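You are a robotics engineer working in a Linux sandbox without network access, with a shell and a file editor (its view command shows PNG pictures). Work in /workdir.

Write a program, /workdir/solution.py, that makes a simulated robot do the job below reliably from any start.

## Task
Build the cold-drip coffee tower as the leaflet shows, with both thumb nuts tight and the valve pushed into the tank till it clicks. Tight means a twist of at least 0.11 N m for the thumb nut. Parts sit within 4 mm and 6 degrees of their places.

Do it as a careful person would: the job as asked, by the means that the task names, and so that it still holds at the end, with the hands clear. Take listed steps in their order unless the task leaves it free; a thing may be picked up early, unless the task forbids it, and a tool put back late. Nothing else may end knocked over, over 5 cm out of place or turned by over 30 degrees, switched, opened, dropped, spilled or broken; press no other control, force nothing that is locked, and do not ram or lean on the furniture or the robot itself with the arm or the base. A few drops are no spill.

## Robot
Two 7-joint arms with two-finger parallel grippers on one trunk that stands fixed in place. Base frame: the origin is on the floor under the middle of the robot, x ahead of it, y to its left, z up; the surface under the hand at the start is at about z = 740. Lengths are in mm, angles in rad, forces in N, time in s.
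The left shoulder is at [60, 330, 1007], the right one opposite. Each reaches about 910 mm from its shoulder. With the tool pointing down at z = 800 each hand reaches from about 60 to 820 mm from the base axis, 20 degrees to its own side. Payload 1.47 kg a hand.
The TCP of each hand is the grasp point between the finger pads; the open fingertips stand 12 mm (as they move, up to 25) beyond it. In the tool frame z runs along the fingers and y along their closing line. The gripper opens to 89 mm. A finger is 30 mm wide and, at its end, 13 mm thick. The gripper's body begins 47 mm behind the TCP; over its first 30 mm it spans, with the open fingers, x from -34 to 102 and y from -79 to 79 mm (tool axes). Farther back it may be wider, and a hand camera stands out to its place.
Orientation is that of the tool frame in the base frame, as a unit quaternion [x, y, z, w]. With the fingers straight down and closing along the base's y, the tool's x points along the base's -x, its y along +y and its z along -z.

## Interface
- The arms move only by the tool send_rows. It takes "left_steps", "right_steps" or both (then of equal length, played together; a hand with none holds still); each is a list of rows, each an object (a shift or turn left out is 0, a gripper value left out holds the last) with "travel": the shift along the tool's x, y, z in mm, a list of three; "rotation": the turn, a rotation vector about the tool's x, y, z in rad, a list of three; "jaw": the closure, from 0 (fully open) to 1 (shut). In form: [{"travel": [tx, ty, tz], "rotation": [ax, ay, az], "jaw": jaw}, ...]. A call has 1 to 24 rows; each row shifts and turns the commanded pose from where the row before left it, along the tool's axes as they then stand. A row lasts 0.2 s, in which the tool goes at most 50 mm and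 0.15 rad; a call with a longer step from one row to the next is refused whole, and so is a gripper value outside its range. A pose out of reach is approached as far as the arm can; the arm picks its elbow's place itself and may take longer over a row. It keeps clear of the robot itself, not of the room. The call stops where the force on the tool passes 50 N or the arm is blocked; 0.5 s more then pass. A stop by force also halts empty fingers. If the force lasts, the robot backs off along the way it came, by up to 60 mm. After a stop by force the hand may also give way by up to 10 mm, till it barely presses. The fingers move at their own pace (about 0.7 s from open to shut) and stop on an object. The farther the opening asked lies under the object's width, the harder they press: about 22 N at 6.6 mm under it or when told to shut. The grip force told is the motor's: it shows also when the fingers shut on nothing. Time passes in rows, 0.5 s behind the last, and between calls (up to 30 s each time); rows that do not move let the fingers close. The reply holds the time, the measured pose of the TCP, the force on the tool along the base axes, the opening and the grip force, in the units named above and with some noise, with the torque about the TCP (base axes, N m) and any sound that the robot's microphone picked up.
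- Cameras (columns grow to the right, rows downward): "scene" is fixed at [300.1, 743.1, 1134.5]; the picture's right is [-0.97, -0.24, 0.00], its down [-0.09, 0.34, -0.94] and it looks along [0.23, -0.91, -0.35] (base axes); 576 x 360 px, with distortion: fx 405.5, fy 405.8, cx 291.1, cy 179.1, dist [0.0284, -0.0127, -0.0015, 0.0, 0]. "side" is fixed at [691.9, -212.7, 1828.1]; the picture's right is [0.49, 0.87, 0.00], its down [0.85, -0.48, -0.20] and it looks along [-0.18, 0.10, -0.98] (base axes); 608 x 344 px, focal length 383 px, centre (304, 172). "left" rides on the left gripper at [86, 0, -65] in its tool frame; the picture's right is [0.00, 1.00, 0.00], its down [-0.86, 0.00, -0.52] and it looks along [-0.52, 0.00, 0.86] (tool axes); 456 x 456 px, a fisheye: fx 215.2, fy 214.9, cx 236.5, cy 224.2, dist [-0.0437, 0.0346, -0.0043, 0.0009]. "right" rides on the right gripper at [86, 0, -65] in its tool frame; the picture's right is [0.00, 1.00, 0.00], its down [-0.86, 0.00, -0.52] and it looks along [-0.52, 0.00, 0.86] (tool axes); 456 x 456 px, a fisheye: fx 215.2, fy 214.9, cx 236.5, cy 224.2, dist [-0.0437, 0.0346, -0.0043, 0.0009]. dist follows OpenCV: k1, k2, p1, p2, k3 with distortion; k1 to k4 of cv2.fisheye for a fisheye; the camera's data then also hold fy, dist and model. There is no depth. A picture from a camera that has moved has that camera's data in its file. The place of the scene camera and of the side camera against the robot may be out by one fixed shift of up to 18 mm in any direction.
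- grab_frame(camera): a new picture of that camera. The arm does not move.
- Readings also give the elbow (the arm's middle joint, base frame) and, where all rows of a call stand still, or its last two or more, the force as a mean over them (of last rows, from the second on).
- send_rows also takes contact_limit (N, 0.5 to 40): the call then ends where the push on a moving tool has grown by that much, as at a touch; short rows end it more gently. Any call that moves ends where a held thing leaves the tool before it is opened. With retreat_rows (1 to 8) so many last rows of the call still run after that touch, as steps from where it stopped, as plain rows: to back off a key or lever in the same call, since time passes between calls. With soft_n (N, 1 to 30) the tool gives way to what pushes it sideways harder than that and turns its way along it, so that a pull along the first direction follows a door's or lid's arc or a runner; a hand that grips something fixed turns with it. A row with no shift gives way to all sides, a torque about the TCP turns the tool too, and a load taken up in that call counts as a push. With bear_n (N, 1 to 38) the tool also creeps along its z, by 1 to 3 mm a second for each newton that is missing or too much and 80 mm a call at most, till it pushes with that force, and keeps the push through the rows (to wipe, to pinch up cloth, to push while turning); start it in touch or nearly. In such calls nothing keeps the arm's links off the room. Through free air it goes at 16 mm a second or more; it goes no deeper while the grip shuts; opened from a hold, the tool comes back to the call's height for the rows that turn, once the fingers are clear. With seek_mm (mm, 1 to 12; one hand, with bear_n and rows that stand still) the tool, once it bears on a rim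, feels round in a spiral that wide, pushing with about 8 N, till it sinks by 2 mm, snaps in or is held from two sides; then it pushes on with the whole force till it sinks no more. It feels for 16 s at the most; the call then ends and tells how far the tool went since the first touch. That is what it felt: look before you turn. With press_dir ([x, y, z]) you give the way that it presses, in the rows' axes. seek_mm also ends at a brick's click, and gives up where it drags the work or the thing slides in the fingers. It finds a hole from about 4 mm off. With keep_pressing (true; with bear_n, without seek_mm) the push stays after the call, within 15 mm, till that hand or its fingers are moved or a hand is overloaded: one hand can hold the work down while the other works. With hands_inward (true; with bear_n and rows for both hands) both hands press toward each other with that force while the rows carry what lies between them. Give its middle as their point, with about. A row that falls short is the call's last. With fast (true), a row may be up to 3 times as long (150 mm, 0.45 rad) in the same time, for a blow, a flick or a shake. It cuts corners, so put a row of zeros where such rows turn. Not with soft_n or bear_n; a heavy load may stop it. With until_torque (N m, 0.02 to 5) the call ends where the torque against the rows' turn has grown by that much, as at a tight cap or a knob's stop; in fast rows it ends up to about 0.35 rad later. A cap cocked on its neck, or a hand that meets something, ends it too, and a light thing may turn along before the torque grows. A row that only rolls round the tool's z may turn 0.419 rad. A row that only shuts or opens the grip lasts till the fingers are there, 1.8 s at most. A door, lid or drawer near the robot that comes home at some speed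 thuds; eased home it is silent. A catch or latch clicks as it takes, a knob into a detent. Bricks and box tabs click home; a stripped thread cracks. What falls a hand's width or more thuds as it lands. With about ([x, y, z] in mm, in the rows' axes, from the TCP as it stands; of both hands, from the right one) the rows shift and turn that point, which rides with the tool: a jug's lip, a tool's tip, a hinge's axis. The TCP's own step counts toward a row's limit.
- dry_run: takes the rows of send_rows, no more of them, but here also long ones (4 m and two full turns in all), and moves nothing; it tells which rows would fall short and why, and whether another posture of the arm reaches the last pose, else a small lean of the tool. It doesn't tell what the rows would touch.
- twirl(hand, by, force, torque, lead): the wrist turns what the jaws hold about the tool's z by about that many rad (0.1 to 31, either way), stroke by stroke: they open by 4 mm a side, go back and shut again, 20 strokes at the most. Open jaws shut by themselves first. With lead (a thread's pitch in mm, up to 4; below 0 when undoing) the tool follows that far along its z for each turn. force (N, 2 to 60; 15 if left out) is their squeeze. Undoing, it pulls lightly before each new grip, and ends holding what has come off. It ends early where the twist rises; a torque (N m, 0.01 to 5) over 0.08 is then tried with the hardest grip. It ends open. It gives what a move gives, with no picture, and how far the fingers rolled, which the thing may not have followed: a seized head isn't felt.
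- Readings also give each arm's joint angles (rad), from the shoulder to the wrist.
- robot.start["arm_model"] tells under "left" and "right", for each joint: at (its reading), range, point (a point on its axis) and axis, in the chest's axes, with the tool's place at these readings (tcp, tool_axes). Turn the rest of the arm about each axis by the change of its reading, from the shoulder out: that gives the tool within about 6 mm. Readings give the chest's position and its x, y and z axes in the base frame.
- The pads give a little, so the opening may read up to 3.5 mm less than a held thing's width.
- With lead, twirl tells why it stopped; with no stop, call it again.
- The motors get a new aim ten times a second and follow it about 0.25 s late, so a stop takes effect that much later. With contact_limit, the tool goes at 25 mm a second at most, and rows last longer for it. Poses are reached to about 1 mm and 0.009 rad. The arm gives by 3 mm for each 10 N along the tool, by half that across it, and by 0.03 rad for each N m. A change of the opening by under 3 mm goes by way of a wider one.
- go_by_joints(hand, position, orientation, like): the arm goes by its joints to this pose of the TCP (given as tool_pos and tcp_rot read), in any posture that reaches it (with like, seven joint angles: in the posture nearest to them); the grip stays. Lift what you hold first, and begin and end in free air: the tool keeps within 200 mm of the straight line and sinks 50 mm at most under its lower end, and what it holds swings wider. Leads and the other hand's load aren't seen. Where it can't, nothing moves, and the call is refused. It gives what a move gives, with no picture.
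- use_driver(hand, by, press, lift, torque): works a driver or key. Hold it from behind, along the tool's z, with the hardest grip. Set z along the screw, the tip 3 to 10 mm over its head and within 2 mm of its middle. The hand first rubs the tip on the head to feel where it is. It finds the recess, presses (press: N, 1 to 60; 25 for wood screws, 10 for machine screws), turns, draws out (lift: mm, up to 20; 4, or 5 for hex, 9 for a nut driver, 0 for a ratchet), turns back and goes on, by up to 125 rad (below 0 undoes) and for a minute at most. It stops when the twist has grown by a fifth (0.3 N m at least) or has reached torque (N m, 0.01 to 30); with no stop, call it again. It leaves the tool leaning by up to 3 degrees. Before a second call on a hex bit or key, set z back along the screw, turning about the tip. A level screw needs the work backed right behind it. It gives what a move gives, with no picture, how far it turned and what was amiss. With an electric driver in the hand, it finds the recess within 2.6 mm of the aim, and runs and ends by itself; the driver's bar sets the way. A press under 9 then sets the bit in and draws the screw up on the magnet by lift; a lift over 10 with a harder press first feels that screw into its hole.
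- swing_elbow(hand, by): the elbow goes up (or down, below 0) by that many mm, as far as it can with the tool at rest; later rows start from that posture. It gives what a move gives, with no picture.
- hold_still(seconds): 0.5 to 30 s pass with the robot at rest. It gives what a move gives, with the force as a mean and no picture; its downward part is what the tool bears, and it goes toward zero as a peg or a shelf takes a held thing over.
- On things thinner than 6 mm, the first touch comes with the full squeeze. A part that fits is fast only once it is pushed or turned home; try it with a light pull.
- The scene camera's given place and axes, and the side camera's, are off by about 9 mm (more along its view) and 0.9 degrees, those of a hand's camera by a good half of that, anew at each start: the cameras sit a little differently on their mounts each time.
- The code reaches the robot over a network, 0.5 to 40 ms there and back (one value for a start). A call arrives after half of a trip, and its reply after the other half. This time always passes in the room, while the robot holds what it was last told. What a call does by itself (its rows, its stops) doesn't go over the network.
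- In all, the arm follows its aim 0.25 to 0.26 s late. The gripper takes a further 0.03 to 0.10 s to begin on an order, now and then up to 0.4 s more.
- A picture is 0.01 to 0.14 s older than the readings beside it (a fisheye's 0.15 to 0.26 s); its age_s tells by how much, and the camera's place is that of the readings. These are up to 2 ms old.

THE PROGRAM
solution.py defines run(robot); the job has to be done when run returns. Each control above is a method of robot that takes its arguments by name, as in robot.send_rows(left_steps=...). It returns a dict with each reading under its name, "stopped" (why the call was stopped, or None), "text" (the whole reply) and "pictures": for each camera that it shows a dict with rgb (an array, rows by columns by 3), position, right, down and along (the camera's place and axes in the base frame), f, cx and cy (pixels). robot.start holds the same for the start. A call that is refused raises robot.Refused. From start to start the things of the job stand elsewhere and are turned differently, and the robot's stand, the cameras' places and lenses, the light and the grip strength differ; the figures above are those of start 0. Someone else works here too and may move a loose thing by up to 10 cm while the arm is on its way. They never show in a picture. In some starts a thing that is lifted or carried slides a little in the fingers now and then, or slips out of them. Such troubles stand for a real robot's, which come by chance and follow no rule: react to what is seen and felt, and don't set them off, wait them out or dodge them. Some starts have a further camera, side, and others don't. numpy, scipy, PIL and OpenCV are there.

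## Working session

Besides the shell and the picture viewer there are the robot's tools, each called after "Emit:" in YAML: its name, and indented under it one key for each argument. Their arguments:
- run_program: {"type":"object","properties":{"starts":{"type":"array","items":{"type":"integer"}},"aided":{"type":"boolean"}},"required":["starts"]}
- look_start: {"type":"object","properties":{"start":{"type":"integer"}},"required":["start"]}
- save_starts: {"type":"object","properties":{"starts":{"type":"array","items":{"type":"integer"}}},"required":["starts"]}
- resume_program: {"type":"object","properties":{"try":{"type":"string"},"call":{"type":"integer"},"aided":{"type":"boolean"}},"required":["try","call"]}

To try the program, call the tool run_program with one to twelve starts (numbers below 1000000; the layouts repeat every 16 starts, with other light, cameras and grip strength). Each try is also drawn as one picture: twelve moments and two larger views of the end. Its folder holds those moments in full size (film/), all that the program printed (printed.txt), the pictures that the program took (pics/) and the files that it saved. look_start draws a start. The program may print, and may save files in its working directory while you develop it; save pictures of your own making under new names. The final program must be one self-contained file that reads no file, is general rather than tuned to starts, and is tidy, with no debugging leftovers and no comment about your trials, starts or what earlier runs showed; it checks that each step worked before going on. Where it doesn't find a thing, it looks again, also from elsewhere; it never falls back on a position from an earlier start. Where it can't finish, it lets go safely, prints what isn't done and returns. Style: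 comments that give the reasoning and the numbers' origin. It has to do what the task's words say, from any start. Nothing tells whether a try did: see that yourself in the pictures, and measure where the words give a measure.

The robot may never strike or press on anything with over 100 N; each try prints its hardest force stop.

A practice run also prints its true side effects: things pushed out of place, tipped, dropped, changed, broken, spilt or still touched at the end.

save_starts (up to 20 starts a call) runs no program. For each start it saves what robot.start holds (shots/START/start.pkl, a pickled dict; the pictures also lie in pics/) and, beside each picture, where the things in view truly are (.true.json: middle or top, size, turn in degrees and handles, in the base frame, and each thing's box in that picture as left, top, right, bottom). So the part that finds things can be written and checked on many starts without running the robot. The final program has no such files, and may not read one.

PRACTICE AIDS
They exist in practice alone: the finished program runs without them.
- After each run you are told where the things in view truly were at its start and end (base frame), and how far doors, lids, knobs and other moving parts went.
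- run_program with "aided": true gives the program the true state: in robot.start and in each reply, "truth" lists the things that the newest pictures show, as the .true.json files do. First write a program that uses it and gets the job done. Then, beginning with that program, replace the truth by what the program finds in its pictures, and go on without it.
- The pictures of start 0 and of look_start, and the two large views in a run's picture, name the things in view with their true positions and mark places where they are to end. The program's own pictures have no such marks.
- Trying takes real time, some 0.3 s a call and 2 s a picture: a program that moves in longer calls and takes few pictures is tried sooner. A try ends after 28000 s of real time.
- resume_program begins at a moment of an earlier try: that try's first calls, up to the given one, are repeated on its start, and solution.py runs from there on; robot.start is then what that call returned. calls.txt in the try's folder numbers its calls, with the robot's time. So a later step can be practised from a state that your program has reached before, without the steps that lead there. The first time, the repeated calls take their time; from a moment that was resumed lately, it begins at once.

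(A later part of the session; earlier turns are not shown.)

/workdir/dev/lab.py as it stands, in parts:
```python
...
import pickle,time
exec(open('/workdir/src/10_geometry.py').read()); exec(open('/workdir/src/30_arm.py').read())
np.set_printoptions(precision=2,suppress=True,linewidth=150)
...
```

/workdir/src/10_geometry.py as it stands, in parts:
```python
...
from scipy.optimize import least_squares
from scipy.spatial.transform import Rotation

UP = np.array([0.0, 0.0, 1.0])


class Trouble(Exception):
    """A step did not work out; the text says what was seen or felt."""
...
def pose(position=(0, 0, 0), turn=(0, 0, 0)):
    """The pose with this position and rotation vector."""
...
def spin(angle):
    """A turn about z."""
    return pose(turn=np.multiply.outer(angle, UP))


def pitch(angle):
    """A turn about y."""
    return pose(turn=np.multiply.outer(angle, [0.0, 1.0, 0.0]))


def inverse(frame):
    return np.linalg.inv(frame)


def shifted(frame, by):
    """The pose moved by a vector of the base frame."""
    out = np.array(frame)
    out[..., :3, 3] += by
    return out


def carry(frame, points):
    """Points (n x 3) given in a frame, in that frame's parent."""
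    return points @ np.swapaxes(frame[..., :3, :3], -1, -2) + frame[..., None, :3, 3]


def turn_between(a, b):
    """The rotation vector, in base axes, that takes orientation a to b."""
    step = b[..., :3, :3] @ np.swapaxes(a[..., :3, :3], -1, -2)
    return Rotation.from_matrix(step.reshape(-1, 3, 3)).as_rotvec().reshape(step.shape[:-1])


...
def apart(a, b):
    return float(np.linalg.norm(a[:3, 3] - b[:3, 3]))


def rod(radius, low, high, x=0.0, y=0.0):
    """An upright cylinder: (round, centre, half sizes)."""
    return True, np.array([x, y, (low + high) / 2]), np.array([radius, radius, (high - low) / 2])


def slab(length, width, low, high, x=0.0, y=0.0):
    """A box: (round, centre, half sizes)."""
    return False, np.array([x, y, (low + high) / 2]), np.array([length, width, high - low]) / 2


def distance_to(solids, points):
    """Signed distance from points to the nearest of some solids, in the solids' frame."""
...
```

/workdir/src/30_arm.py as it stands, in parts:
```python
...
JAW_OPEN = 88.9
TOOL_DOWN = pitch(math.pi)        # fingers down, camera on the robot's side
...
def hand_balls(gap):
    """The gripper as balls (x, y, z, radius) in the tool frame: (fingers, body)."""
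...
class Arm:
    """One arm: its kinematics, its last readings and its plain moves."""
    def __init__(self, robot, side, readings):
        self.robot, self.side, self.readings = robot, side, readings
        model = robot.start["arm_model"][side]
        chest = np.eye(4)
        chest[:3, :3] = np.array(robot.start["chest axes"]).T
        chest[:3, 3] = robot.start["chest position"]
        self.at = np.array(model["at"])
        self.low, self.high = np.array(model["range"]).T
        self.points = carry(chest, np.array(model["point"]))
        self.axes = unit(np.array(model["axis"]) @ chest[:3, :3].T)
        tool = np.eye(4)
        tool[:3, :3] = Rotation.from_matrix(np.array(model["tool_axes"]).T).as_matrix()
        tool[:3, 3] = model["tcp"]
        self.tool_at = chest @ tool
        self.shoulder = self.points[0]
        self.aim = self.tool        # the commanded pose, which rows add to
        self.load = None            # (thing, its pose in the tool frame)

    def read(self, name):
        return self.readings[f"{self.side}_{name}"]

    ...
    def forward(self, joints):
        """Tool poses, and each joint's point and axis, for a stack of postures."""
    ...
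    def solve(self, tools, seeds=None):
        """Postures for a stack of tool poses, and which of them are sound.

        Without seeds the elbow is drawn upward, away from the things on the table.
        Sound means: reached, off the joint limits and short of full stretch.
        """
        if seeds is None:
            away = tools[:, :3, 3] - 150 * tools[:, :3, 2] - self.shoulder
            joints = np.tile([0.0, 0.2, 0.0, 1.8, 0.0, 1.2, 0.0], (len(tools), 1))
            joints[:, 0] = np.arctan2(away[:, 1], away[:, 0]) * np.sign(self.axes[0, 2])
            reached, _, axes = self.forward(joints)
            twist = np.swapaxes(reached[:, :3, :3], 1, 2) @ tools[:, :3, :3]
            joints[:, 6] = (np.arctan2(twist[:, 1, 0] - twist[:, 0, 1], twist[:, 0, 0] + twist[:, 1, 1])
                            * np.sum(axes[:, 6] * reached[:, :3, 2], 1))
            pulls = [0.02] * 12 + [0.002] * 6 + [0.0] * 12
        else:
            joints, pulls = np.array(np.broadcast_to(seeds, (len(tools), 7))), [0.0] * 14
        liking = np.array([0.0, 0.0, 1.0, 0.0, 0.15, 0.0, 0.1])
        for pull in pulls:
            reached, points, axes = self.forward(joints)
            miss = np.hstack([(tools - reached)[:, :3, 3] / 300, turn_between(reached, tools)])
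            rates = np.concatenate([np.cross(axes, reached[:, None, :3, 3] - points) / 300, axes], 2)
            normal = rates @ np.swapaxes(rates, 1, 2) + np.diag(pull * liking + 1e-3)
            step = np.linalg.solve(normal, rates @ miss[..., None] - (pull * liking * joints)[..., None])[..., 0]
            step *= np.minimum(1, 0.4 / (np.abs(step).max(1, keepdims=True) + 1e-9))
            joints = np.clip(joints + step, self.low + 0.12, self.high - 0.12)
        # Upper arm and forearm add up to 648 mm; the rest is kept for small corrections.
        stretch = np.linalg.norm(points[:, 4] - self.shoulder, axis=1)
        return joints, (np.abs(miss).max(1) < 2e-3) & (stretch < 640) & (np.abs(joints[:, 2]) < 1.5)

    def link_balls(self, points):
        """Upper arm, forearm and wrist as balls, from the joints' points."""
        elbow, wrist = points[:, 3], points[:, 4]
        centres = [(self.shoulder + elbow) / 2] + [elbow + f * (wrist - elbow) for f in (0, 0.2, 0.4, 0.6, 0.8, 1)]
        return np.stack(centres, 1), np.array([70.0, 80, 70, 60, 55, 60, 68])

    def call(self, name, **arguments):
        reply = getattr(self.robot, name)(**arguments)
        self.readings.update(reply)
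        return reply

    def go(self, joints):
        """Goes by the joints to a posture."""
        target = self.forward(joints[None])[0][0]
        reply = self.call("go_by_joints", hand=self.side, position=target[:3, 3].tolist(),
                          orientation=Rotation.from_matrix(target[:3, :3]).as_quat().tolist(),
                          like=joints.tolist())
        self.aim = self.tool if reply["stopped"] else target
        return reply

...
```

View /workdir/view/a.png

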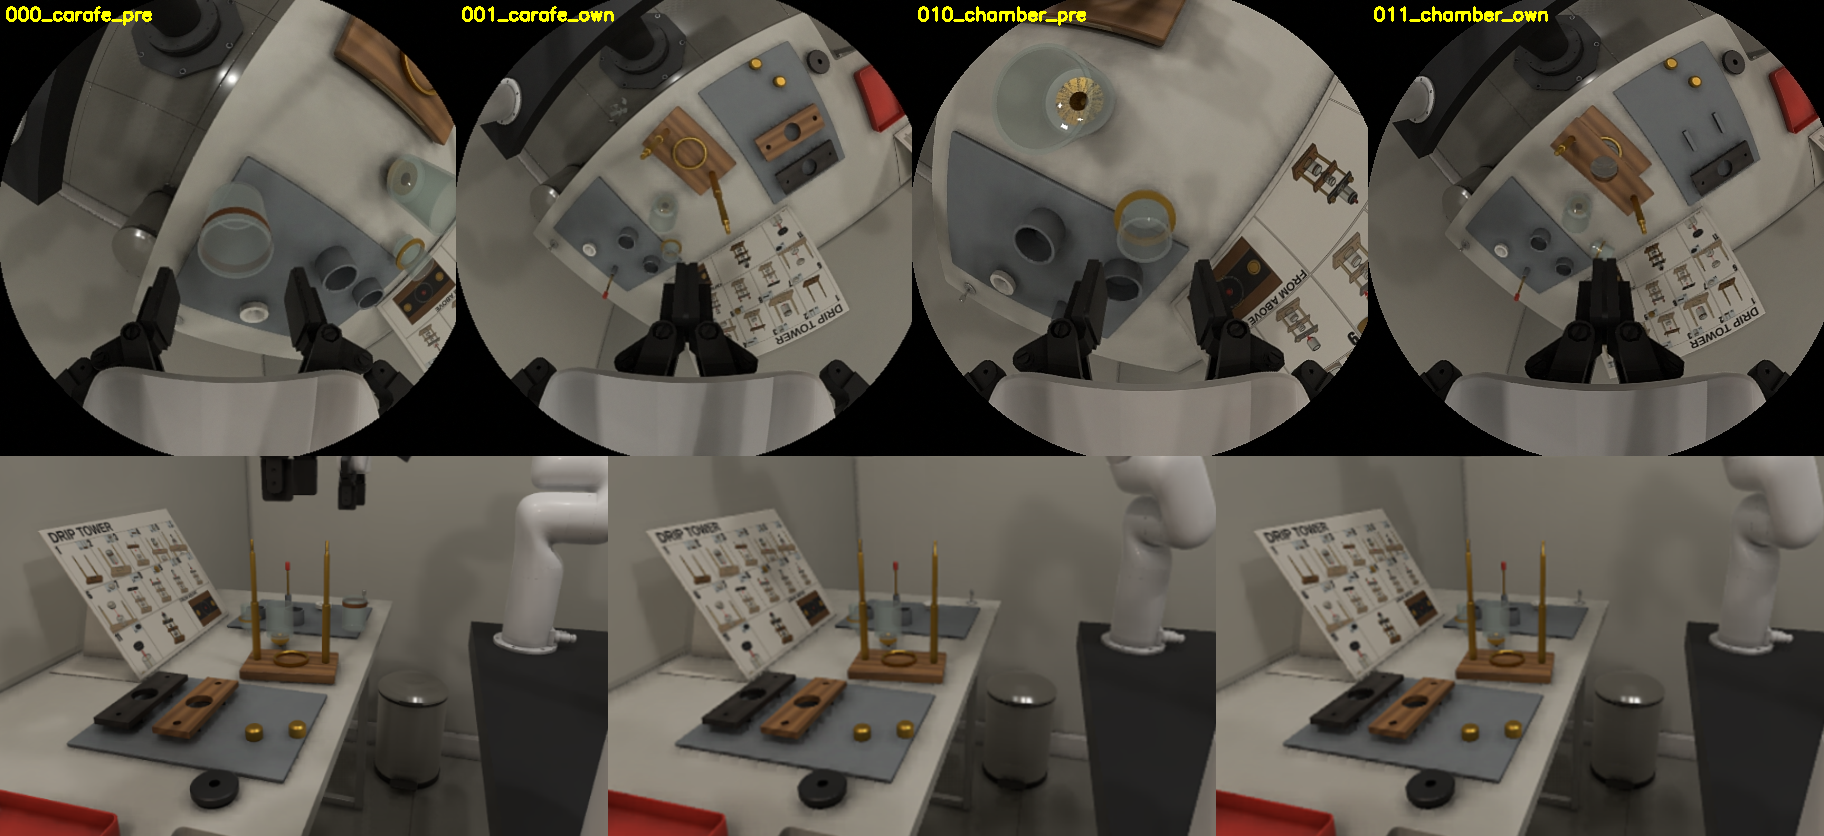

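```bash
cd /workdir; cat > src/40_world.py <<'E'


# ------------------------------------------------------------------ the world and ways through it

TRAVEL_ROOM = 16.0      # mm kept free on fast ways: the arm cuts corners, and far things are known to 3 mm


class World:
    """The things that have been seen, as obstacles over the table."""

    def __init__(self):
        self.things = []
        self.front = 0.0        # x of the boards' near edges; the table ends just before them

    def of_kind(self, *kinds):
        return [thing for thing in self.things if thing.kind in kinds]

    def clearance(self, centres, radii, skip=(), most=60.0):
        """The least distance of each set of balls (n x k x 3) from the table and the things."""
        radii = np.broadcast_to(radii, centres.shape[:2])
        best = np.minimum(centres[..., 2] - radii - TABLE, most)
        low, high = centres - radii[..., None] - most, centres + radii[..., None] + most
        for thing in self.things:
            corners = carry(thing.pose, thing.kind.skin)
            least, greatest = corners.min(0), corners.max(0)
            near = np.ones(best.shape, bool)
            for axis in (2, 1, 0):
                near &= (low[..., axis] < greatest[axis]) & (high[..., axis] > least[axis])
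            if thing not in skip and near.any():
                local = carry(inverse(thing.pose), centres[near])
                best[near] = np.minimum(best[near], distance_to(thing.kind.solids, local) - radii[near])
        return best.min(1)

    def room_for(self, tools, balls, skip=()):
        """Clearance of balls (x, y, z, radius) that ride on each of some poses."""
        return self.clearance(carry(tools, balls[:, :3]), balls[:, 3], skip, most=30.0)

    def room_for_arm(self, arm, joints):
        """Clearance of the whole arm with its load, in each of some postures."""
        tools, points, _ = arm.forward(joints)
        balls, skip = np.vstack(hand_balls(arm.gap)), ()
        if arm.load:
            balls, skip = np.vstack([balls, arm.load.kind.balls(arm.grip)]), (arm.load,)
        links = self.clearance(*arm.link_balls(points), skip, most=30.0)
        # The trunk and the arms' own feet end at x = 150.
        trunk = (carry(tools, balls[:, :3])[..., 0] - balls[:, 3]).min(1) - 150
        return np.minimum(np.minimum(self.room_for(tools, balls, skip), links), trunk)

    def route(self, arm, goal):
        """Postures, joined by straight lines of the joints, that take the arm to a posture unharmed."""
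        ends = np.array([arm.joints, goal])
        room = min(TRAVEL_ROOM, self.room_for_arm(arm, ends).min() - 2)
        if room < 2:
            raise Trouble("there is no free way for the arm")
        if not arm.load and self.cheapest_way(arm, ends, np.array([[0, 1]]), room):
            return ends
        for count in (200, 700):
            nodes = self.waypoints(arm, ends, count, room)
            tools = arm.forward(nodes)[0]
            spans = sweep(tools[:, None], tools[None]) + 40 * np.abs(nodes[:, None] - nodes[None]).max(-1)
            pairs = {(min(i, j), max(i, j)) for i, row in enumerate(spans) for j in np.argsort(row)[1:10]}
            way = self.cheapest_way(arm, nodes, np.array(sorted(pairs | {(0, 1)})), room)
            if way:
                # A second search among the way's own nodes cuts its needless corners.
                nodes = nodes[[0, 1] + way[1:-1]]
                return nodes[self.cheapest_way(arm, nodes, np.transpose(np.triu_indices(len(nodes), 1)), room)]
        raise Trouble("there is no free way for the arm")

    def waypoints(self, arm, ends, count, room):
        """The two end postures and free ones near the line between them, some straight above the ends."""
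        random = np.random.default_rng(count)
        places = arm.forward(ends)[0][:, :3, 3]
        along, turned = np.clip(random.uniform(-0.15, 1.15, (2, count, 1)), 0, 1)
        turned = (along + turned * 0.6 - 0.3).clip(0, 1)
        spots = places[0] + along * (places[1] - places[0]) + random.normal(0, 45 + count / 10, (count, 3))
        spots[:, 2] = places[:, 2].min() + random.uniform(0, 1, count) ** 1.7 * (1230 - places[:, 2].min())
        heights = np.multiply.outer(np.arange(25, 330, 25), UP)
        spots = np.vstack([spots, places[0] + heights, places[1] + heights])
        turned = np.vstack([turned, np.repeat([[0.0], [1.0]], len(heights), 0)])
        seeds = ends[0] + turned * (ends[1] - ends[0])
        tools = arm.forward(seeds)[0]
        tools[:, :3, 3] = spots
        joints, sound = arm.solve(tools, seeds)
        return np.vstack([ends, joints[sound][self.room_for_arm(arm, joints[sound]) > room]])

    def cheapest_way(self, arm, nodes, pairs, room):
        """The best chain of free edges from node 0 to node 1, as node numbers; empty if there is none.

        A load is best carried low and well over the table, where a fall does the least harm.
        """
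        first, last = nodes[pairs[:, 0]], nodes[pairs[:, 1]]
        ends = [arm.forward(joints)[0] for joints in (first, (first + last) / 2, last)]
        lengths = sweep(ends[0], ends[1]) + sweep(ends[1], ends[2])
        counts = np.ceil(lengths / 18).astype(int) + 1
        edge = np.repeat(np.arange(len(pairs)), counts)
        share = np.concatenate([(np.arange(n) + 0.5) / n for n in counts])[:, None]
        joints = first[edge] + share * (last - first)[edge]
        blocked = np.concatenate([self.room_for_arm(arm, joints[i:i + 1500]) < room
                                  for i in range(0, len(joints), 1500)])
        risk = np.ones(len(joints))
        if arm.load:
            load = (arm.forward(joints)[0] @ arm.grip)[:, :3, 3]
            risk += (load[:, 2] - TABLE) / 30 + np.clip(self.front + 70 - load[:, 0], 0, 120) / 10
        costs = np.bincount(edge, risk) / counts * lengths + 40
        free = np.bincount(edge, blocked) == 0
        graph = np.zeros((len(nodes), len(nodes)))
        graph[pairs[free, 0], pairs[free, 1]] = costs[free]
        before = dijkstra(graph, directed=False, indices=1, return_predecessors=True)[1]
        way = [0]
        while way[-1] != 1 and before[0] >= 0:
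            way.append(int(before[way[-1]]))
        return way if before[0] >= 0 else []
E
python - <<'E'
import re
s=open('/workdir/src/10_geometry.py').read()
s=s.replace("from scipy.spatial.transform import Rotation\n","from scipy.sparse.csgraph import dijkstra\nfrom scipy.spatial.transform import Rotation\n")
s=s.replace("UP = np.array([0.0, 0.0, 1.0])\n","UP = np.array([0.0, 0.0, 1.0])\nTABLE = 740.0       # the height of the table top, as the robot's description gives it\n")
s=s.replace('''def rod(radius''','''def sweep(a, b):
    """About how far the hand's outermost point, 110 mm from the TCP, goes between two poses."""
    cosine = (np.sum(a[..., :3, :3] * b[..., :3, :3], (-1, -2)) - 1) / 2
    return np.linalg.norm((a - b)[..., :3, 3], axis=-1) + 110 * np.arccos(np.clip(cosine, -1, 1))


def rod(radius''')
open('/workdir/src/10_geometry.py','w').write(s)
s=open('/workdir/src/30_arm.py').read()
s=s.replace("        self.load = None            # (thing, its pose in the tool frame)\n","        self.load = self.grip = None        # the thing held, and its pose in the tool frame\n")
s=s.replace("return joints, (np.abs(miss).max(1) < 2e-3) & (stretch < 640) & (np.abs(joints[:, 2]) < 1.5)",
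 "return joints, (np.abs(miss).max(1) < 2e-3) & (stretch < 641) & (np.abs(joints[:, 2]) < 1.5)")
i=s.index("    def go(self, joints):")
s=s[:i]+'''    def play(self, poses, **options):
        """Plays one row to each of some poses."""
        rows, before = [], self.aim
        for after in poses:
            step = inverse(before) @ after
            rows.append({"travel": step[:3, 3].tolist(),
                         "rotation": Rotation.from_matrix(step[:3, :3]).as_rotvec().tolist()})
            before = after
        calls = math.ceil(len(rows) / 24)
        for i in range(calls):
            some = rows[i * len(rows) // calls:(i + 1) * len(rows) // calls]
            reply = self.call("send_rows", **{f"{self.side}_steps": some}, **options)
            if reply["stopped"]:
                break
        # After a stop, or short of the target, the robot goes on from where the tool stands.
        self.aim = self.tool if reply["stopped"] or apart(self.tool, before) > 6 else before
        return reply

    def line(self, target, step=30.0, **options):
        """Moves the tool straight to a pose, in rows of at most step mm."""
        return self.play(steps_between(self.aim, target, step), **options)

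    def follow(self, postures, target, step):
        """Leads the tool along straight lines of the joints, and at last exactly to the target."""
        poses = []
        for first, last in zip(postures, postures[1:]):
            tools = self.forward(np.linspace(first, last, 101))[0]
            # A row may turn 0.15 rad; the last two rows of a line are half as long, for the corner.
            rows = np.maximum(np.linalg.norm(np.diff(tools[:, :3, 3], axis=0), axis=1) / step,
                              np.linalg.norm(turn_between(tools[:-1], tools[1:]), axis=1) / 0.13)
            rows = np.append(0, np.cumsum(rows + 1e-6))
            count = math.ceil(rows[-1])
            shares = np.interp(np.r_[0.5, 1:count, count - 0.5, count] / count, rows / rows[-1], np.linspace(0, 1, 101))
            poses += list(self.forward(first + shares[:, None] * (last - first))[0])
        poses = steps_between(self.aim, poses[0], step) + poses[1:-1]
        return self.play(poses + steps_between(poses[-1], target, step))

    def settle_on(self, target, within=0.4):
        """Takes out what the tool is left off a pose by friction and sag, about 1 mm and 0.009 rad."""
        for _ in range(3):
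            shift, turn = (target - self.tool)[:3, 3], turn_between(self.tool, target)
            if np.linalg.norm(shift) + 60 * np.linalg.norm(turn) < within + 0.15:
                break
            aim = shifted(self.aim, shift)
            aim[:3, :3] = pose(turn=turn)[:3, :3] @ aim[:3, :3]
            self.line(aim)

    def adopt(self, joints):
        """Swings the elbow to the planned posture, if the arm has drifted off it by itself."""
        if np.abs(self.joints - joints).max() > 0.6:
            target = self.aim
            try:
                self.call("go_by_joints", hand=self.side, position=target[:3, 3].tolist(), like=joints.tolist(),
                          orientation=Rotation.from_matrix(target[:3, :3]).as_quat().tolist())
            except self.robot.Refused:
                pass        # the posture that it has serves as long as the moves don't fall short

    def open_to(self, gap):
        closure = float(np.clip(1 - gap / JAW_OPEN, 0, 1))
        return self.call("send_rows", **{f"{self.side}_steps": [{"jaw": closure}]})
'''
open('/workdir/src/30_arm.py','w').write(s)
s=open('/workdir/src/10_geometry.py').read()
s=s.replace('''def rod(radius''','''def steps_between(a, b, step):
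    """Poses on the straight way from a to b, at most step mm and 0.12 rad apart; a is left out."""
    shift, turn = (b - a)[:3, 3], a[:3, :3].T @ turn_between(a, b)
    count = max(1, math.ceil(np.linalg.norm(shift) / step), math.ceil(np.linalg.norm(turn) / 0.12))
    return [shifted(a @ pose(turn=turn * i / count), shift * i / count) for i in range(1, count + 1)]


def rod(radius''')
open('/workdir/src/10_geometry.py','w').write(s)
E
cat > src/20_parts.py <<'E'


# ------------------------------------------------------------------ the things
class Kind:
    def __init__(self, name, solids):
        self.name, self.solids = name, solids
        points = []
        for is_round, centre, half in solids:
            for z in np.linspace(-1, 1, 2 + int(half[2] / 12)):
                if is_round:
                    angles = np.arange(12) * math.pi / 6
                    ring = np.c_[np.cos(angles), np.sin(angles)]
                else:
                    ring = np.array([(x, y) for x in np.linspace(-1, 1, 9) for y in (-1, 0, 1)])
                points.append(centre + half * np.c_[ring, np.full(len(ring), z)])
        self.skin = np.vstack(points)
    def balls(self, frame):
        return np.c_[carry(frame, self.skin), np.zeros(len(self.skin))]
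class Thing:
    def __init__(self, kind, frame):
        self.kind, self.pose = kind, frame
E
cat > solution.py <<'E'
import pickle,time,glob
for f in sorted(glob.glob('/workdir/src/[1-4]*.py')): exec(open(f).read())
np.set_printoptions(precision=2,suppress=True,linewidth=150)
def tool(p,yaw=0,tilt=0): return pose(p)@spin(math.radians(yaw))@pitch(-math.radians(tilt))@TOOL_DOWN
def run(robot):
    rd=dict(robot.start); L,R=Arm(robot,'left',rd),Arm(robot,'right',rd); w=World(); log=[]; seen={}; t0=time.time()
    def go(a,T):
        q,ok=a.solve(T[None])
        if not ok[0] or w.room_for_arm(a,q)[0]<12: print('skip',a.side,T[:3,3],ok,q[0]); return False
        t=time.process_time(); way=w.route(a,q[0]); t=time.process_time()-t
        r=a.follow(way,T,45); d=np.abs(a.joints-q[0]).max()
        print(a.side,len(way),'cpu %.1f'%t,'t',rd['time_s'],'dq %.2f'%d,a.tool[:3,3]-T[:3,3],r['stopped'],a.joints if d>.3 else '',q[0] if d>.3 else '')
        a.adopt(q[0]); return True
    def snap(a,tag):
        r=robot.grab_frame(camera=a.side); r['readings']={k:v for k,v in rd.items() if k.startswith(('left_','right_'))}; r['tag']=tag; r['side']=a.side; log.append(r)
        for t in r['truth']: seen[t['name']]=t
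    def park(a):
        s=1 if a is L else -1; go(a,tool([270,s*470,1130],s*120))
    for a in (L,R):
        if a.tool[2,3]<1075: a.line(shifted(a.aim,[0,0,1075-a.tool[2,3]]))
    blind=Thing(Kind('blind',[slab(900,1800,0,255,750,0),slab(600,1800,0,275,1050,0)]),pose([0,0,TABLE])); w.things=[blind]
    park(R)
    for a,s in ((L,1),(R,-1)):
        for x,y,yaw,tilt in ((430,400,50,0),(560,330,-40,15),(600,150,-100,-15),(560,30,-150,0),(430,0,130,20),(500,170,60,-20)):
            if go(a,tool([x,s*y-(100 if s<0 else 0),1060],s*yaw,tilt)): snap(a,'high')
        park(a)
    st=seen['drip stand']; bs=[seen[n] for n in ('shelf board','glassware board') if n in seen]; bx=seen['oak shelf']['centre'][0]-15
    w.things=[Thing(Kind('low',[slab(900,1800,0,132,700,0)]),pose([0,0,TABLE])),
      Thing(Kind('stand',[rod(8,0,250,66),rod(8,0,250,-66)]),pose([*st['centre'][:2],TABLE],[0,0,math.radians(st['yaw'])])),
      Thing(Kind('leaf',[slab(10,900,0,310)]),pose([bx+185,-100,TABLE],[0,math.radians(30),0]))]
    cy=seen['oak shelf']['centre'][1]; gy=seen['drip valve']['centre'][1]+60
    for a,ys in ((R,(gy-170,gy-20,gy+130)),(L,(cy+130,cy-20,cy-170))):
        s=1 if a is L else -1; k=0
        for y in ys:
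            for x in ((bx-110,bx+90) if k%2==0 else (bx+90,bx-110)):
                c=[]
                for yaw in range(0,360,20):
                  for dz in (0,40,80,130):
                    for dx in (0,-40):
                        T=tool([0,0,0],yaw); T=shifted(T,np.array([x+dx,y,975+dz])+T[:3,0]*45-T[:3,:3]@[86,0,-65]); c.append((dz+abs(dx),T))
                Ts=np.array([T for _,T in c]); q,ok=a.solve(Ts); ok&=(w.room_for_arm(a,q)>18)&(abs(q[:,6])<2.8)
                if not ok.any(): print('no view',x,y); continue
                cost=np.array([d for d,_ in c])+15*np.abs(q-a.joints).max(1)+1e4*~ok
                if go(a,Ts[cost.argmin()]): snap(a,'low')
            k+=1
        park(a)
    pickle.dump(dict(start=dict(robot.start),log=log),open('survey.pkl','wb')); print('real',time.time()-t0)
E
```

```text
(no output)
```

Emit:
run_program:
  starts: [0,3,7]
  aided: true

```text
start 0: the program ran to its end; ended at 104 s after 60 calls; force stops 0; side effects: none; picture: runs/010_start0/film.png
truly, at the start (base frame, mm): drip stand middle [528.0, -130.0, 864.0], turned -90.0 degrees; small carafe middle [456.0, -346.0, 785.0], turned 100.0 degrees; oak shelf middle [537.0, 128.0, 765.0], turned -94.0 degrees; grounds chamber middle [672.0, -462.0, 783.0], turned 26.0 degrees; filter disc middle [604.0, -542.0, 759.0], turned -161.0 degrees; drip spreader middle [481.0, -555.0, 748.0], turned -45.0 degrees; black shelf middle [632.0, 121.0, 765.0], turned -94.0 degrees; water tank middle [647.0, -181.0, 788.0], turned 44.0 degrees; tank lid middle [384.0, 279.0, 753.0], turned 72.0 degrees; thumb nut middle [599.0, 260.0, 752.0], turned 171.0 degrees; thumb nut middle [491.0, 249.0, 757.0], turned -106.0 degrees; drip valve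 middle [585.0, -445.0, 809.0], turned -90.0 degrees; glassware board middle [525.0, -385.0, 762.0], turned -90.0 degrees; shelf board middle [522.0, 129.0, 750.0], turned -94.0 degrees; tower leaflet middle [810.0, -120.0, 873.0], turned -90.0 degrees
truly, at the end (base frame, mm): drip stand middle [528.0, -130.0, 864.0], turned -90.0 degrees; small carafe middle [456.0, -346.0, 785.0], turned 100.0 degrees; oak shelf middle [537.0, 128.0, 765.0], turned -94.0 degrees; grounds chamber middle [672.0, -462.0, 783.0], turned 26.0 degrees; filter disc middle [604.0, -542.0, 759.0], turned -161.0 degrees; drip spreader middle [481.0, -555.0, 748.0], turned -45.0 degrees; black shelf middle [632.0, 121.0, 765.0], turned -94.0 degrees; water tank middle [647.0, -181.0, 788.0], turned 44.0 degrees; tank lid middle [384.0, 279.0, 753.0], turned 72.0 degrees; thumb nut middle [599.0, 260.0, 752.0], turned 171.0 degrees; thumb nut middle [491.0, 249.0, 757.0], turned -106.0 degrees; drip valve middle [585.0, -445.0, 809.0], turned -90.0 degrees
  2.16 -0.33  1.78 -1.17] [-0.35 -0.74 -0.14  2.18 -0.09  1.69 -1.51]
left 2 cpu 0.0 t 9.0 dq 0.42 [-0.4  0.4  0.6] None [ 0.33 -0.39 -0.43  2.12 -0.16  1.38 -2.31] [-0.09 -0.35 -0.08  2.12 -0.03  1.37 -2.43]
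left 2 cpu 0.0 t 18.0 dq 0.01 [-0.3 -0.6 -0.2] None  
left 2 cpu 0.0 t 20.8 dq 0.30 [0.3 0.1 1.1] None  
left 2 cpu 0.0 t 23.2 dq 0.46 [ 0.3  0.3 -0.2] None [ 0.23  0.42  0.44  1.26 -0.18  1.5   1.17] [ 0.56  0.39 -0.02  1.27  0.01  1.49  1.06]
left 2 cpu 0.0 t 26.7 dq 0.66 [ 0.6 -0.4  1. ] None [ 0.3   0.47  0.66  1.2  -0.27  1.91  0.04] [ 0.75  0.4   0.    1.22 -0.04  1.87 -0.13]
left 2 cpu 0.0 t 31.6 dq 0.04 [-0.1  0.   0.1] None  
left 2 cpu 0.0 t 34.6 dq 0.14 [ 0.2  1.7 -1.1] None  
right 2 cpu 0.0 t 37.6 dq 1.19 [-0.8 -0.2 -0.5] None [ 0.83 -0.54 -0.98  2.01 -0.45  1.47 -2.3 ] [-0.36 -0.25 -0.06  2.03 -0.01  1.36 -2.69]
right 2 cpu 0.0 t 48.9 dq 0.16 [ 0.1 -0.2  0. ] None  
right 2 cpu 0.0 t 51.7 dq 0.53 [0.2 0.6 0.9] None [-0.15  0.27  0.5   1.48 -0.39  1.47  1.77] [ 0.29  0.24 -0.04  1.49 -0.25  1.44  1.69]
right 2 cpu 0.0 t 54.4 dq 0.67 [-0.3 -0.3  0.1] None [-0.18  0.26  0.66  1.51 -0.16  1.43  1.01] [ 0.39  0.21 -0.01  1.52  0.    1.42  0.9 ]
right 2 cpu 0.0 t 59.3 dq 0.21 [ 0.1 -0.1  0.8] None  
right 2 cpu 0.0 t 62.7 dq 0.03 [0.  0.2 0.9] None  
right 2 cpu 0.0 t 65.6 dq 0.01 [-1.   1.   0.2] None  
right 2 cpu 0.0 t 68.1 dq 0.39 [-0.78 -1.72  1.  ] None [-0.25 -0.05 -0.4   2.26 -0.02  0.93 -2.04] [-0.65 -0.05 -0.01  2.26 -0.    0.92 -2.05]
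right 2 cpu 0.0 t 70.2 dq 0.35 [-1.1   0.11  1.  ] None [-0.21  0.47 -0.3   1.59  0.15  1.1  -1.6 ] [-0.49  0.46  0.04  1.6  -0.02  1.09 -1.49]
right 2 cpu 0.0 t 72.2 dq 0.22 [-0.18 -0.92 -0.6 ] None  
right 2 cpu 0.0 t 74.4 dq 0.16 [-0.62 -1.52  0.3 ] None  
right 2 cpu 0.0 t 76.5 dq 0.04 [-1.    0.11 -1.7 ] None  
right 3 cpu 0.4 t 79.8 dq 0.06 [-0.28 -0.02 -0.2 ] None  
right 2 cpu 0.0 t 83.2 dq 0.17 [ 0.  -1.4  0.3] None  
left 2 cpu 0.0 t 86.0 dq 0.14 [-0.4   0.89 -0.5 ] None  
left 2 cpu 0.0 t 88.2 dq 0.10 [0.61 1.75 0.2 ] None  
left 2 cpu 0.0 t 90.2 dq 0.21 [0.8  0.79 1.3 ] None  
left 2 cpu 0.0 t 92.6 dq 0.34 [-0.52  0.32  1.  ] None [ 0.15 -0.16  0.31  2.38  0.06  0.92 -1.33] [ 0.49 -0.15 -0.02  2.38 -0.    0.91 -1.27]
left 2 cpu 0.0 t 95.0 dq 0.42 [ 1.79 -0.85  0.9 ] None [ 0.32  0.24  0.45  1.94 -0.12  0.99 -1.63] [ 0.71  0.21  0.03  1.95 -0.01  0.98 -1.7 ]
left 4 cpu 0.2 t 99.5 dq 0.24 [-0.02  0.52  0.7 ] None  
left 2 cpu 0.0 t 103.7 dq 0.12 [-1.2 -0.8 -0.5] None  
real 105.3639485836029

start 3: the program ran to its end; ended at 97 s after 58 calls; force stops 0; side effects: none; picture: runs/010_start3/film.png
truly, at the start (base frame, mm): drip stand middle [438.0, -105.0, 864.0], turned 59.0 degrees; small carafe middle [295.0, -305.0, 782.0], turned 127.0 degrees; oak shelf middle [494.0, 166.0, 765.0], turned -89.0 degrees; grounds chamber middle [602.0, -64.0, 775.0], turned -36.0 degrees; filter disc middle [427.0, -460.0, 767.0], turned 39.0 degrees; drip spreader middle [550.0, -511.0, 754.0], turned 25.0 degrees; black shelf middle [589.0, 167.0, 765.0], turned -89.0 degrees; water tank middle [548.0, -279.0, 796.0], turned 142.0 degrees; tank lid middle [315.0, 94.0, 755.0], turned 161.0 degrees; thumb nut middle [509.0, 303.0,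 753.0], turned -169.0 degrees; thumb nut middle [399.0, 251.0, 757.0], turned -142.0 degrees; drip valve middle [535.0, -445.0, 809.0], turned -90.0 degrees; shelf board middle [479.0, 166.0, 750.0], turned -89.0 degrees; glassware board middle [475.0, -385.0, 762.0], turned -90.0 degrees; tower leaflet middle [762.0, -135.0, 873.0], turned -91.0 degrees; scrap tray middle [535.0, 460.0, 755.0], turned -90.0 degrees
truly, at the end (base frame, mm): drip stand middle [438.0, -105.0, 864.0], turned 59.0 degrees; small carafe middle [295.0, -305.0, 782.0], turned 127.0 degrees; oak shelf middle [494.0, 166.0, 765.0], turned -89.0 degrees; grounds chamber middle [602.0, -64.0, 775.0], turned -36.0 degrees; filter disc middle [427.0, -460.0, 767.0], turned 39.0 degrees; drip spreader middle [550.0, -511.0, 754.0], turned 25.0 degrees; black shelf middle [589.0, 167.0, 765.0], turned -89.0 degrees; water tank middle [548.0, -279.0, 796.0], turned 142.0 degrees; tank lid middle [315.0, 94.0, 755.0], turned 161.0 degrees; thumb nut middle [509.0, 303.0, 753.0], turned -169.0 degrees; thumb nut middle [399.0, 251.0, 757.0], turned -142.0 degrees; drip valve middle [535.0, -445.0, 809.0], turned -90.0 degrees; glassware board middle [475.0, -385.0, 762.0], turned -90.0 degrees; fresh cartridge middle [540.0, 668.0, 825.0], turned -90.0 degrees
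  2.15 -0.39  1.82 -1.07] [-0.35 -0.74 -0.14  2.18 -0.09  1.69 -1.51]
left 2 cpu 0.0 t 9.0 dq 0.45 [ 0.6 -0.5  1.4] None [ 0.35 -0.39 -0.45  2.12 -0.16  1.39 -2.3 ] [-0.09 -0.35 -0.08  2.12 -0.03  1.37 -2.43]
left 2 cpu 0.0 t 17.9 dq 0.01 [0.6 0.  0.1] None  
left 2 cpu 0.0 t 20.7 dq 0.28 [ 0.7  0.7 -0.4] None  
left 2 cpu 0.0 t 23.4 dq 0.44 [ 0.2 -0.4 -0.5] None [ 0.24  0.41  0.42  1.26 -0.16  1.49  1.16] [ 0.56  0.39 -0.02  1.27  0.01  1.49  1.06]
left 2 cpu 0.0 t 26.8 dq 0.64 [ 0.4  0.4 -1.6] None [ 0.31  0.47  0.64  1.21 -0.26  1.9   0.03] [ 0.75  0.4   0.    1.22 -0.04  1.87 -0.13]
left 2 cpu 0.0 t 31.7 dq 0.00 [-0.5  0.5  0. ] None  
left 2 cpu 0.0 t 34.7 dq 0.17 [-0.5  0.7 -0.2] None  
right 2 cpu 0.0 t 37.6 dq 0.40 [-1.   0.4 -0.4] None [ 0.04 -0.27 -0.41  2.03 -0.1   1.37 -2.6 ] [-0.36 -0.25 -0.06  2.03 -0.01  1.36 -2.69]
right 2 cpu 0.0 t 46.5 dq 0.10 [0.5 0.5 0.3] None  
right 2 cpu 0.0 t 49.3 dq 0.19 [-0.1  1.3 -0.7] None  
right 2 cpu 0.0 t 51.7 dq 0.32 [-0.2  0.   0.7] None [ 0.12  0.22  0.3   1.51 -0.07  1.42  0.95] [ 0.39  0.21 -0.01  1.52  0.    1.42  0.9 ]
right 2 cpu 0.0 t 55.1 dq 0.48 [-0.7  0.5  0.3] None [ 0.18  0.17  0.48  1.56 -0.15  1.78 -0.21] [ 0.61  0.15  0.    1.57 -0.09  1.77 -0.26]
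right 2 cpu 0.0 t 58.5 dq 0.23 [0.  1.3 0.3] None  
right 2 cpu 0.0 t 61.2 dq 0.30 [-0.6  0.8  0.4] None  
right 2 cpu 0.0 t 63.7 dq 0.12 [-0.67  0.62 -0.2 ] None  
right 2 cpu 0.0 t 66.0 dq 0.18 [-0.67  2.42  0.7 ] None  
right 2 cpu 0.0 t 67.9 dq 0.31 [-0.69  0.25 -0.3 ] None [-0.52  0.13  0.32  2.07 -0.05  0.95 -0.87] [-0.22  0.12  0.01  2.06 -0.    0.95 -0.91]
right 2 cpu 0.0 t 70.2 dq 0.26 [-0.1   0.61  0.7 ] None  
right 2 cpu 0.0 t 72.1 dq 0.46 [0.52 1.78 1.8 ] None [-0.29 -0.55  0.39  2.68  0.24  1.   -1.48] [ 0.18 -0.51 -0.06  2.69 -0.04  0.97 -1.25]
right 3 cpu 0.4 t 75.4 dq 0.54 [ 0.8  -0.29  1.4 ] None [-0.45  0.15  0.56  2.05 -0.1   0.96 -0.9 ] [ 0.07  0.13  0.01  2.06 -0.    0.96 -0.97]
right 2 cpu 0.0 t 78.5 dq 0.28 [0.5 0.6 0.6] None  
left 2 cpu 0.0 t 81.0 dq 0.09 [-0.1   0.29  0.2 ] None  
left 2 cpu 0.0 t 83.1 dq 0.08 [-0.19  0.05 -0.4 ] None  
left 2 cpu 0.0 t 85.0 dq 0.21 [ 0.3   0.39 -0.3 ] None  
left 2 cpu 0.0 t 87.3 dq 0.28 [-0.72 -1.28 -0.2 ] None  
left 2 cpu 0.0 t 89.2 dq 0.40 [-0.6  -1.51  0.  ] None [ 0.34 -0.01  0.4   2.23  0.    0.93 -1.35] [ 0.74 -0.01 -0.    2.23  0.    0.93 -1.36]
left 3 cpu 0.3 t 92.8 dq 0.27 [ 1.02 -2.68  0.1 ] None  
left 2 cpu 0.0 t 96.9 dq 0.13 [-1.4  0.5  0.5] None  
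real 105.77138090133667

start 7: the program ran to its end; ended at 101 s after 57 calls; force stops 0; side effects: none; picture: runs/010_start7/film.png
truly, at the start (base frame, mm): drip stand middle [701.0, -114.0, 864.0], turned 172.0 degrees; small carafe middle [556.0, -254.0, 785.0], turned 89.0 degrees; oak shelf middle [693.0, 177.0, 765.0], turned -90.0 degrees; grounds chamber middle [746.0, -488.0, 775.0], turned 45.0 degrees; filter disc middle [661.0, -341.0, 767.0], turned 116.0 degrees; drip spreader middle [578.0, -507.0, 748.0], turned 148.0 degrees; black shelf middle [788.0, 177.0, 765.0], turned -90.0 degrees; water tank middle [610.0, -427.0, 796.0], turned 164.0 degrees; tank lid middle [582.0, 192.0, 756.0], turned 149.0 degrees; thumb nut middle [709.0, 349.0, 749.0], turned 45.0 degrees; thumb nut middle [503.0, 203.0, 749.0], turned -164.0 degrees; drip valve middle [735.0, -395.0, 809.0], turned -90.0 degrees
truly, at the end (base frame, mm): drip stand middle [701.0, -114.0, 864.0], turned 172.0 degrees; small carafe middle [556.0, -254.0, 785.0], turned 89.0 degrees; oak shelf middle [693.0, 177.0, 765.0], turned -90.0 degrees; grounds chamber middle [746.0, -488.0, 775.0], turned 45.0 degrees; filter disc middle [661.0, -341.0, 767.0], turned 116.0 degrees; drip spreader middle [578.0, -507.0, 748.0], turned 148.0 degrees; black shelf middle [788.0, 177.0, 765.0], turned -90.0 degrees; water tank middle [610.0, -427.0, 796.0], turned 164.0 degrees; tank lid middle [582.0, 192.0, 756.0], turned 149.0 degrees; thumb nut middle [709.0, 349.0, 749.0], turned 45.0 degrees; thumb nut middle [503.0, 203.0, 749.0], turned -164.0 degrees; drip valve middle [735.0, -395.0, 809.0], turned -90.0 degrees
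right 2 cpu 0.0 t 4.4 dq 0.53 [ 0.1 -0.5  2. ] None [ 0.18 -0.83 -0.41  2.16 -0.3   1.77 -1.21] [-0.35 -0.74 -0.14  2.18 -0.09  1.69 -1.51]
left 2 cpu 0.0 t 6.8 dq 0.77 [-0.9  1.   0.4] None [ 0.68 -0.48 -0.69  2.11 -0.3   1.42 -2.18] [-0.09 -0.35 -0.08  2.12 -0.03  1.37 -2.43]
left 2 cpu 0.0 t 17.4 dq 0.28 [ 1.  -0.5 -0.2] None  
left 2 cpu 0.0 t 20.3 dq 0.61 [ 0.6 -0.6 -0.6] None [ 0.03  0.44  0.56  1.26 -0.47  1.61  1.97] [ 0.47  0.38 -0.05  1.29 -0.23  1.54  1.83]
left 2 cpu 0.0 t 24.4 dq 0.17 [ 0.6 -0.2 -0.5] None  
left 2 cpu 0.0 t 27.9 dq 0.38 [-0.8 -0.8  0.7] None [ 0.48  0.42  0.38  1.22 -0.16  1.88 -0.04] [ 0.75  0.4   0.    1.22 -0.04  1.87 -0.13]
left 2 cpu 0.0 t 31.4 dq 0.30 [ 0.2  0.1 -0.8] None [-0.12  0.03  0.31  1.75  0.32  1.47 -1.96] [ 0.18  0.04  0.01  1.74  0.33  1.49 -1.96]
left 2 cpu 0.0 t 34.2 dq 0.18 [-2.  -1.9  1.8] None  
right 2 cpu 0.0 t 37.2 dq 1.07 [ 0.4 -0.8  2. ] None [ 0.7  -0.45 -0.92  2.   -0.36  1.44 -2.38] [-0.36 -0.25 -0.06  2.03 -0.01  1.36 -2.69]
right 2 cpu 0.0 t 48.2 dq 0.15 [-0.6 -1.   0.1] None  
right 2 cpu 0.0 t 51.1 dq 0.52 [-0.3 -1.1 -0.1] None [-0.15  0.27  0.49  1.48 -0.38  1.48  1.77] [ 0.29  0.24 -0.04  1.49 -0.25  1.44  1.69]
right 2 cpu 0.0 t 53.7 dq 0.66 [-1.1 -0.6  0.7] None [-0.17  0.25  0.65  1.52 -0.15  1.43  1.01] [ 0.39  0.21 -0.01  1.52  0.    1.42  0.9 ]
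right 2 cpu 0.0 t 58.6 dq 0.21 [0.3 0.1 0.6] None  
right 2 cpu 0.0 t 62.1 dq 0.03 [-0.1  0.3  1.7] None  
right 2 cpu 0.0 t 64.9 dq 0.01 [-0.3  0.2  0.4] None  
right 2 cpu 0.0 t 67.8 dq 0.06 [-1.87 -0.38  1.8 ] None  
right 2 cpu 0.0 t 70.3 dq 0.10 [ 0.43  0.48 -1.4 ] None  
right 2 cpu 0.0 t 72.3 dq 0.03 [ 0.6  0.9 -0.1] None  
right 2 cpu 0.0 t 74.8 dq 0.05 [-0.49  0.35  1.2 ] None  
right 2 cpu 0.0 t 76.8 dq 0.18 [-1.1  -0.79 -1.1 ] None  
right 2 cpu 0.0 t 79.8 dq 0.03 [-1.3 -1.3  0.7] None  
right 2 cpu 0.0 t 83.9 dq 0.17 [-0.5  0.2 -0.6] None  
left 2 cpu 0.0 t 86.8 dq 0.27 [ 0.7  -2.71 -0.8 ] None  
left 2 cpu 0.0 t 89.2 dq 0.17 [ 0.43  0.58 -0.5 ] None  
left 2 cpu 0.0 t 91.3 dq 0.23 [-1.69  2.05  0.8 ] None  
left 2 cpu 0.0 t 94.3 dq 0.45 [-1.32 -0.68 -0.3 ] None [-0.19  0.28  0.48  1.89 -0.16  1.   -1.38] [ 0.22  0.26  0.03  1.88 -0.01  1.   -1.49]
left 2 cpu 0.0 t 96.7 dq 0.52 [0.59 1.25 0.1 ] None [ 0.07  0.62  0.59  1.45 -0.36  1.18 -1.73] [ 0.46  0.54  0.06  1.46 -0.04  1.14 -1.92]
no view 768.0 7.0
left 2 cpu 0.0 t 100.9 dq 0.21 [0.5 0.5 0.2] None  
real 106.82827734947205
```

```bash
cd /workdir; python - <<'E'
import cv2,pickle,numpy as np
d=pickle.load(open('runs/010_start3/survey.pkl','rb'))
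ims=[]
for i,r in enumerate(d['log']):
    c=r['pictures'][r['side']]; im=np.clip(c['rgb'][...,::-1]*1.3,0,255).astype(np.uint8); cv2.putText(im,f"{i} {r['side']} {r['tag']} {c['position'].round()}",(5,20),0,.5,(0,255,255),1); ims.append(im)
print(len(ims))
sel=[0,1,2,3,6,7,8,10,12,13,14,15]
cv2.imwrite('view/a.png',np.vstack([np.hstack([ims[j] for j in sel[i:i+4]]) for i in (0,4,8)]))
print([ (t['name'],t['centre']) for t in d['log'][1]['truth']])
E
```

```text
24
[('drip stand', [438.0, -105.0, 864.0]), ('small carafe', [295.0, -305.0, 782.0]), ('oak shelf', [494.0, 166.0, 765.0]), ('grounds chamber', [602.0, -64.0, 775.0]), ('filter disc', [427.0, -460.0, 767.0]), ('drip spreader', [550.0, -511.0, 754.0]), ('black shelf', [589.0, 167.0, 765.0]), ('water tank', [548.0, -279.0, 796.0]), ('tank lid', [315.0, 94.0, 755.0]), ('thumb nut', [509.0, 303.0, 753.0]), ('thumb nut', [399.0, 251.0, 757.0]), ('drip valve', [535.0, -445.0, 809.0]), ('scrap tray', [535.0, 460.0, 755.0]), ('shelf board', [479.0, 166.0, 750.0]), ('fresh cartridge', [540.0, 668.0, 825.0]), ('glassware board', [475.0, -385.0, 762.0])]
```

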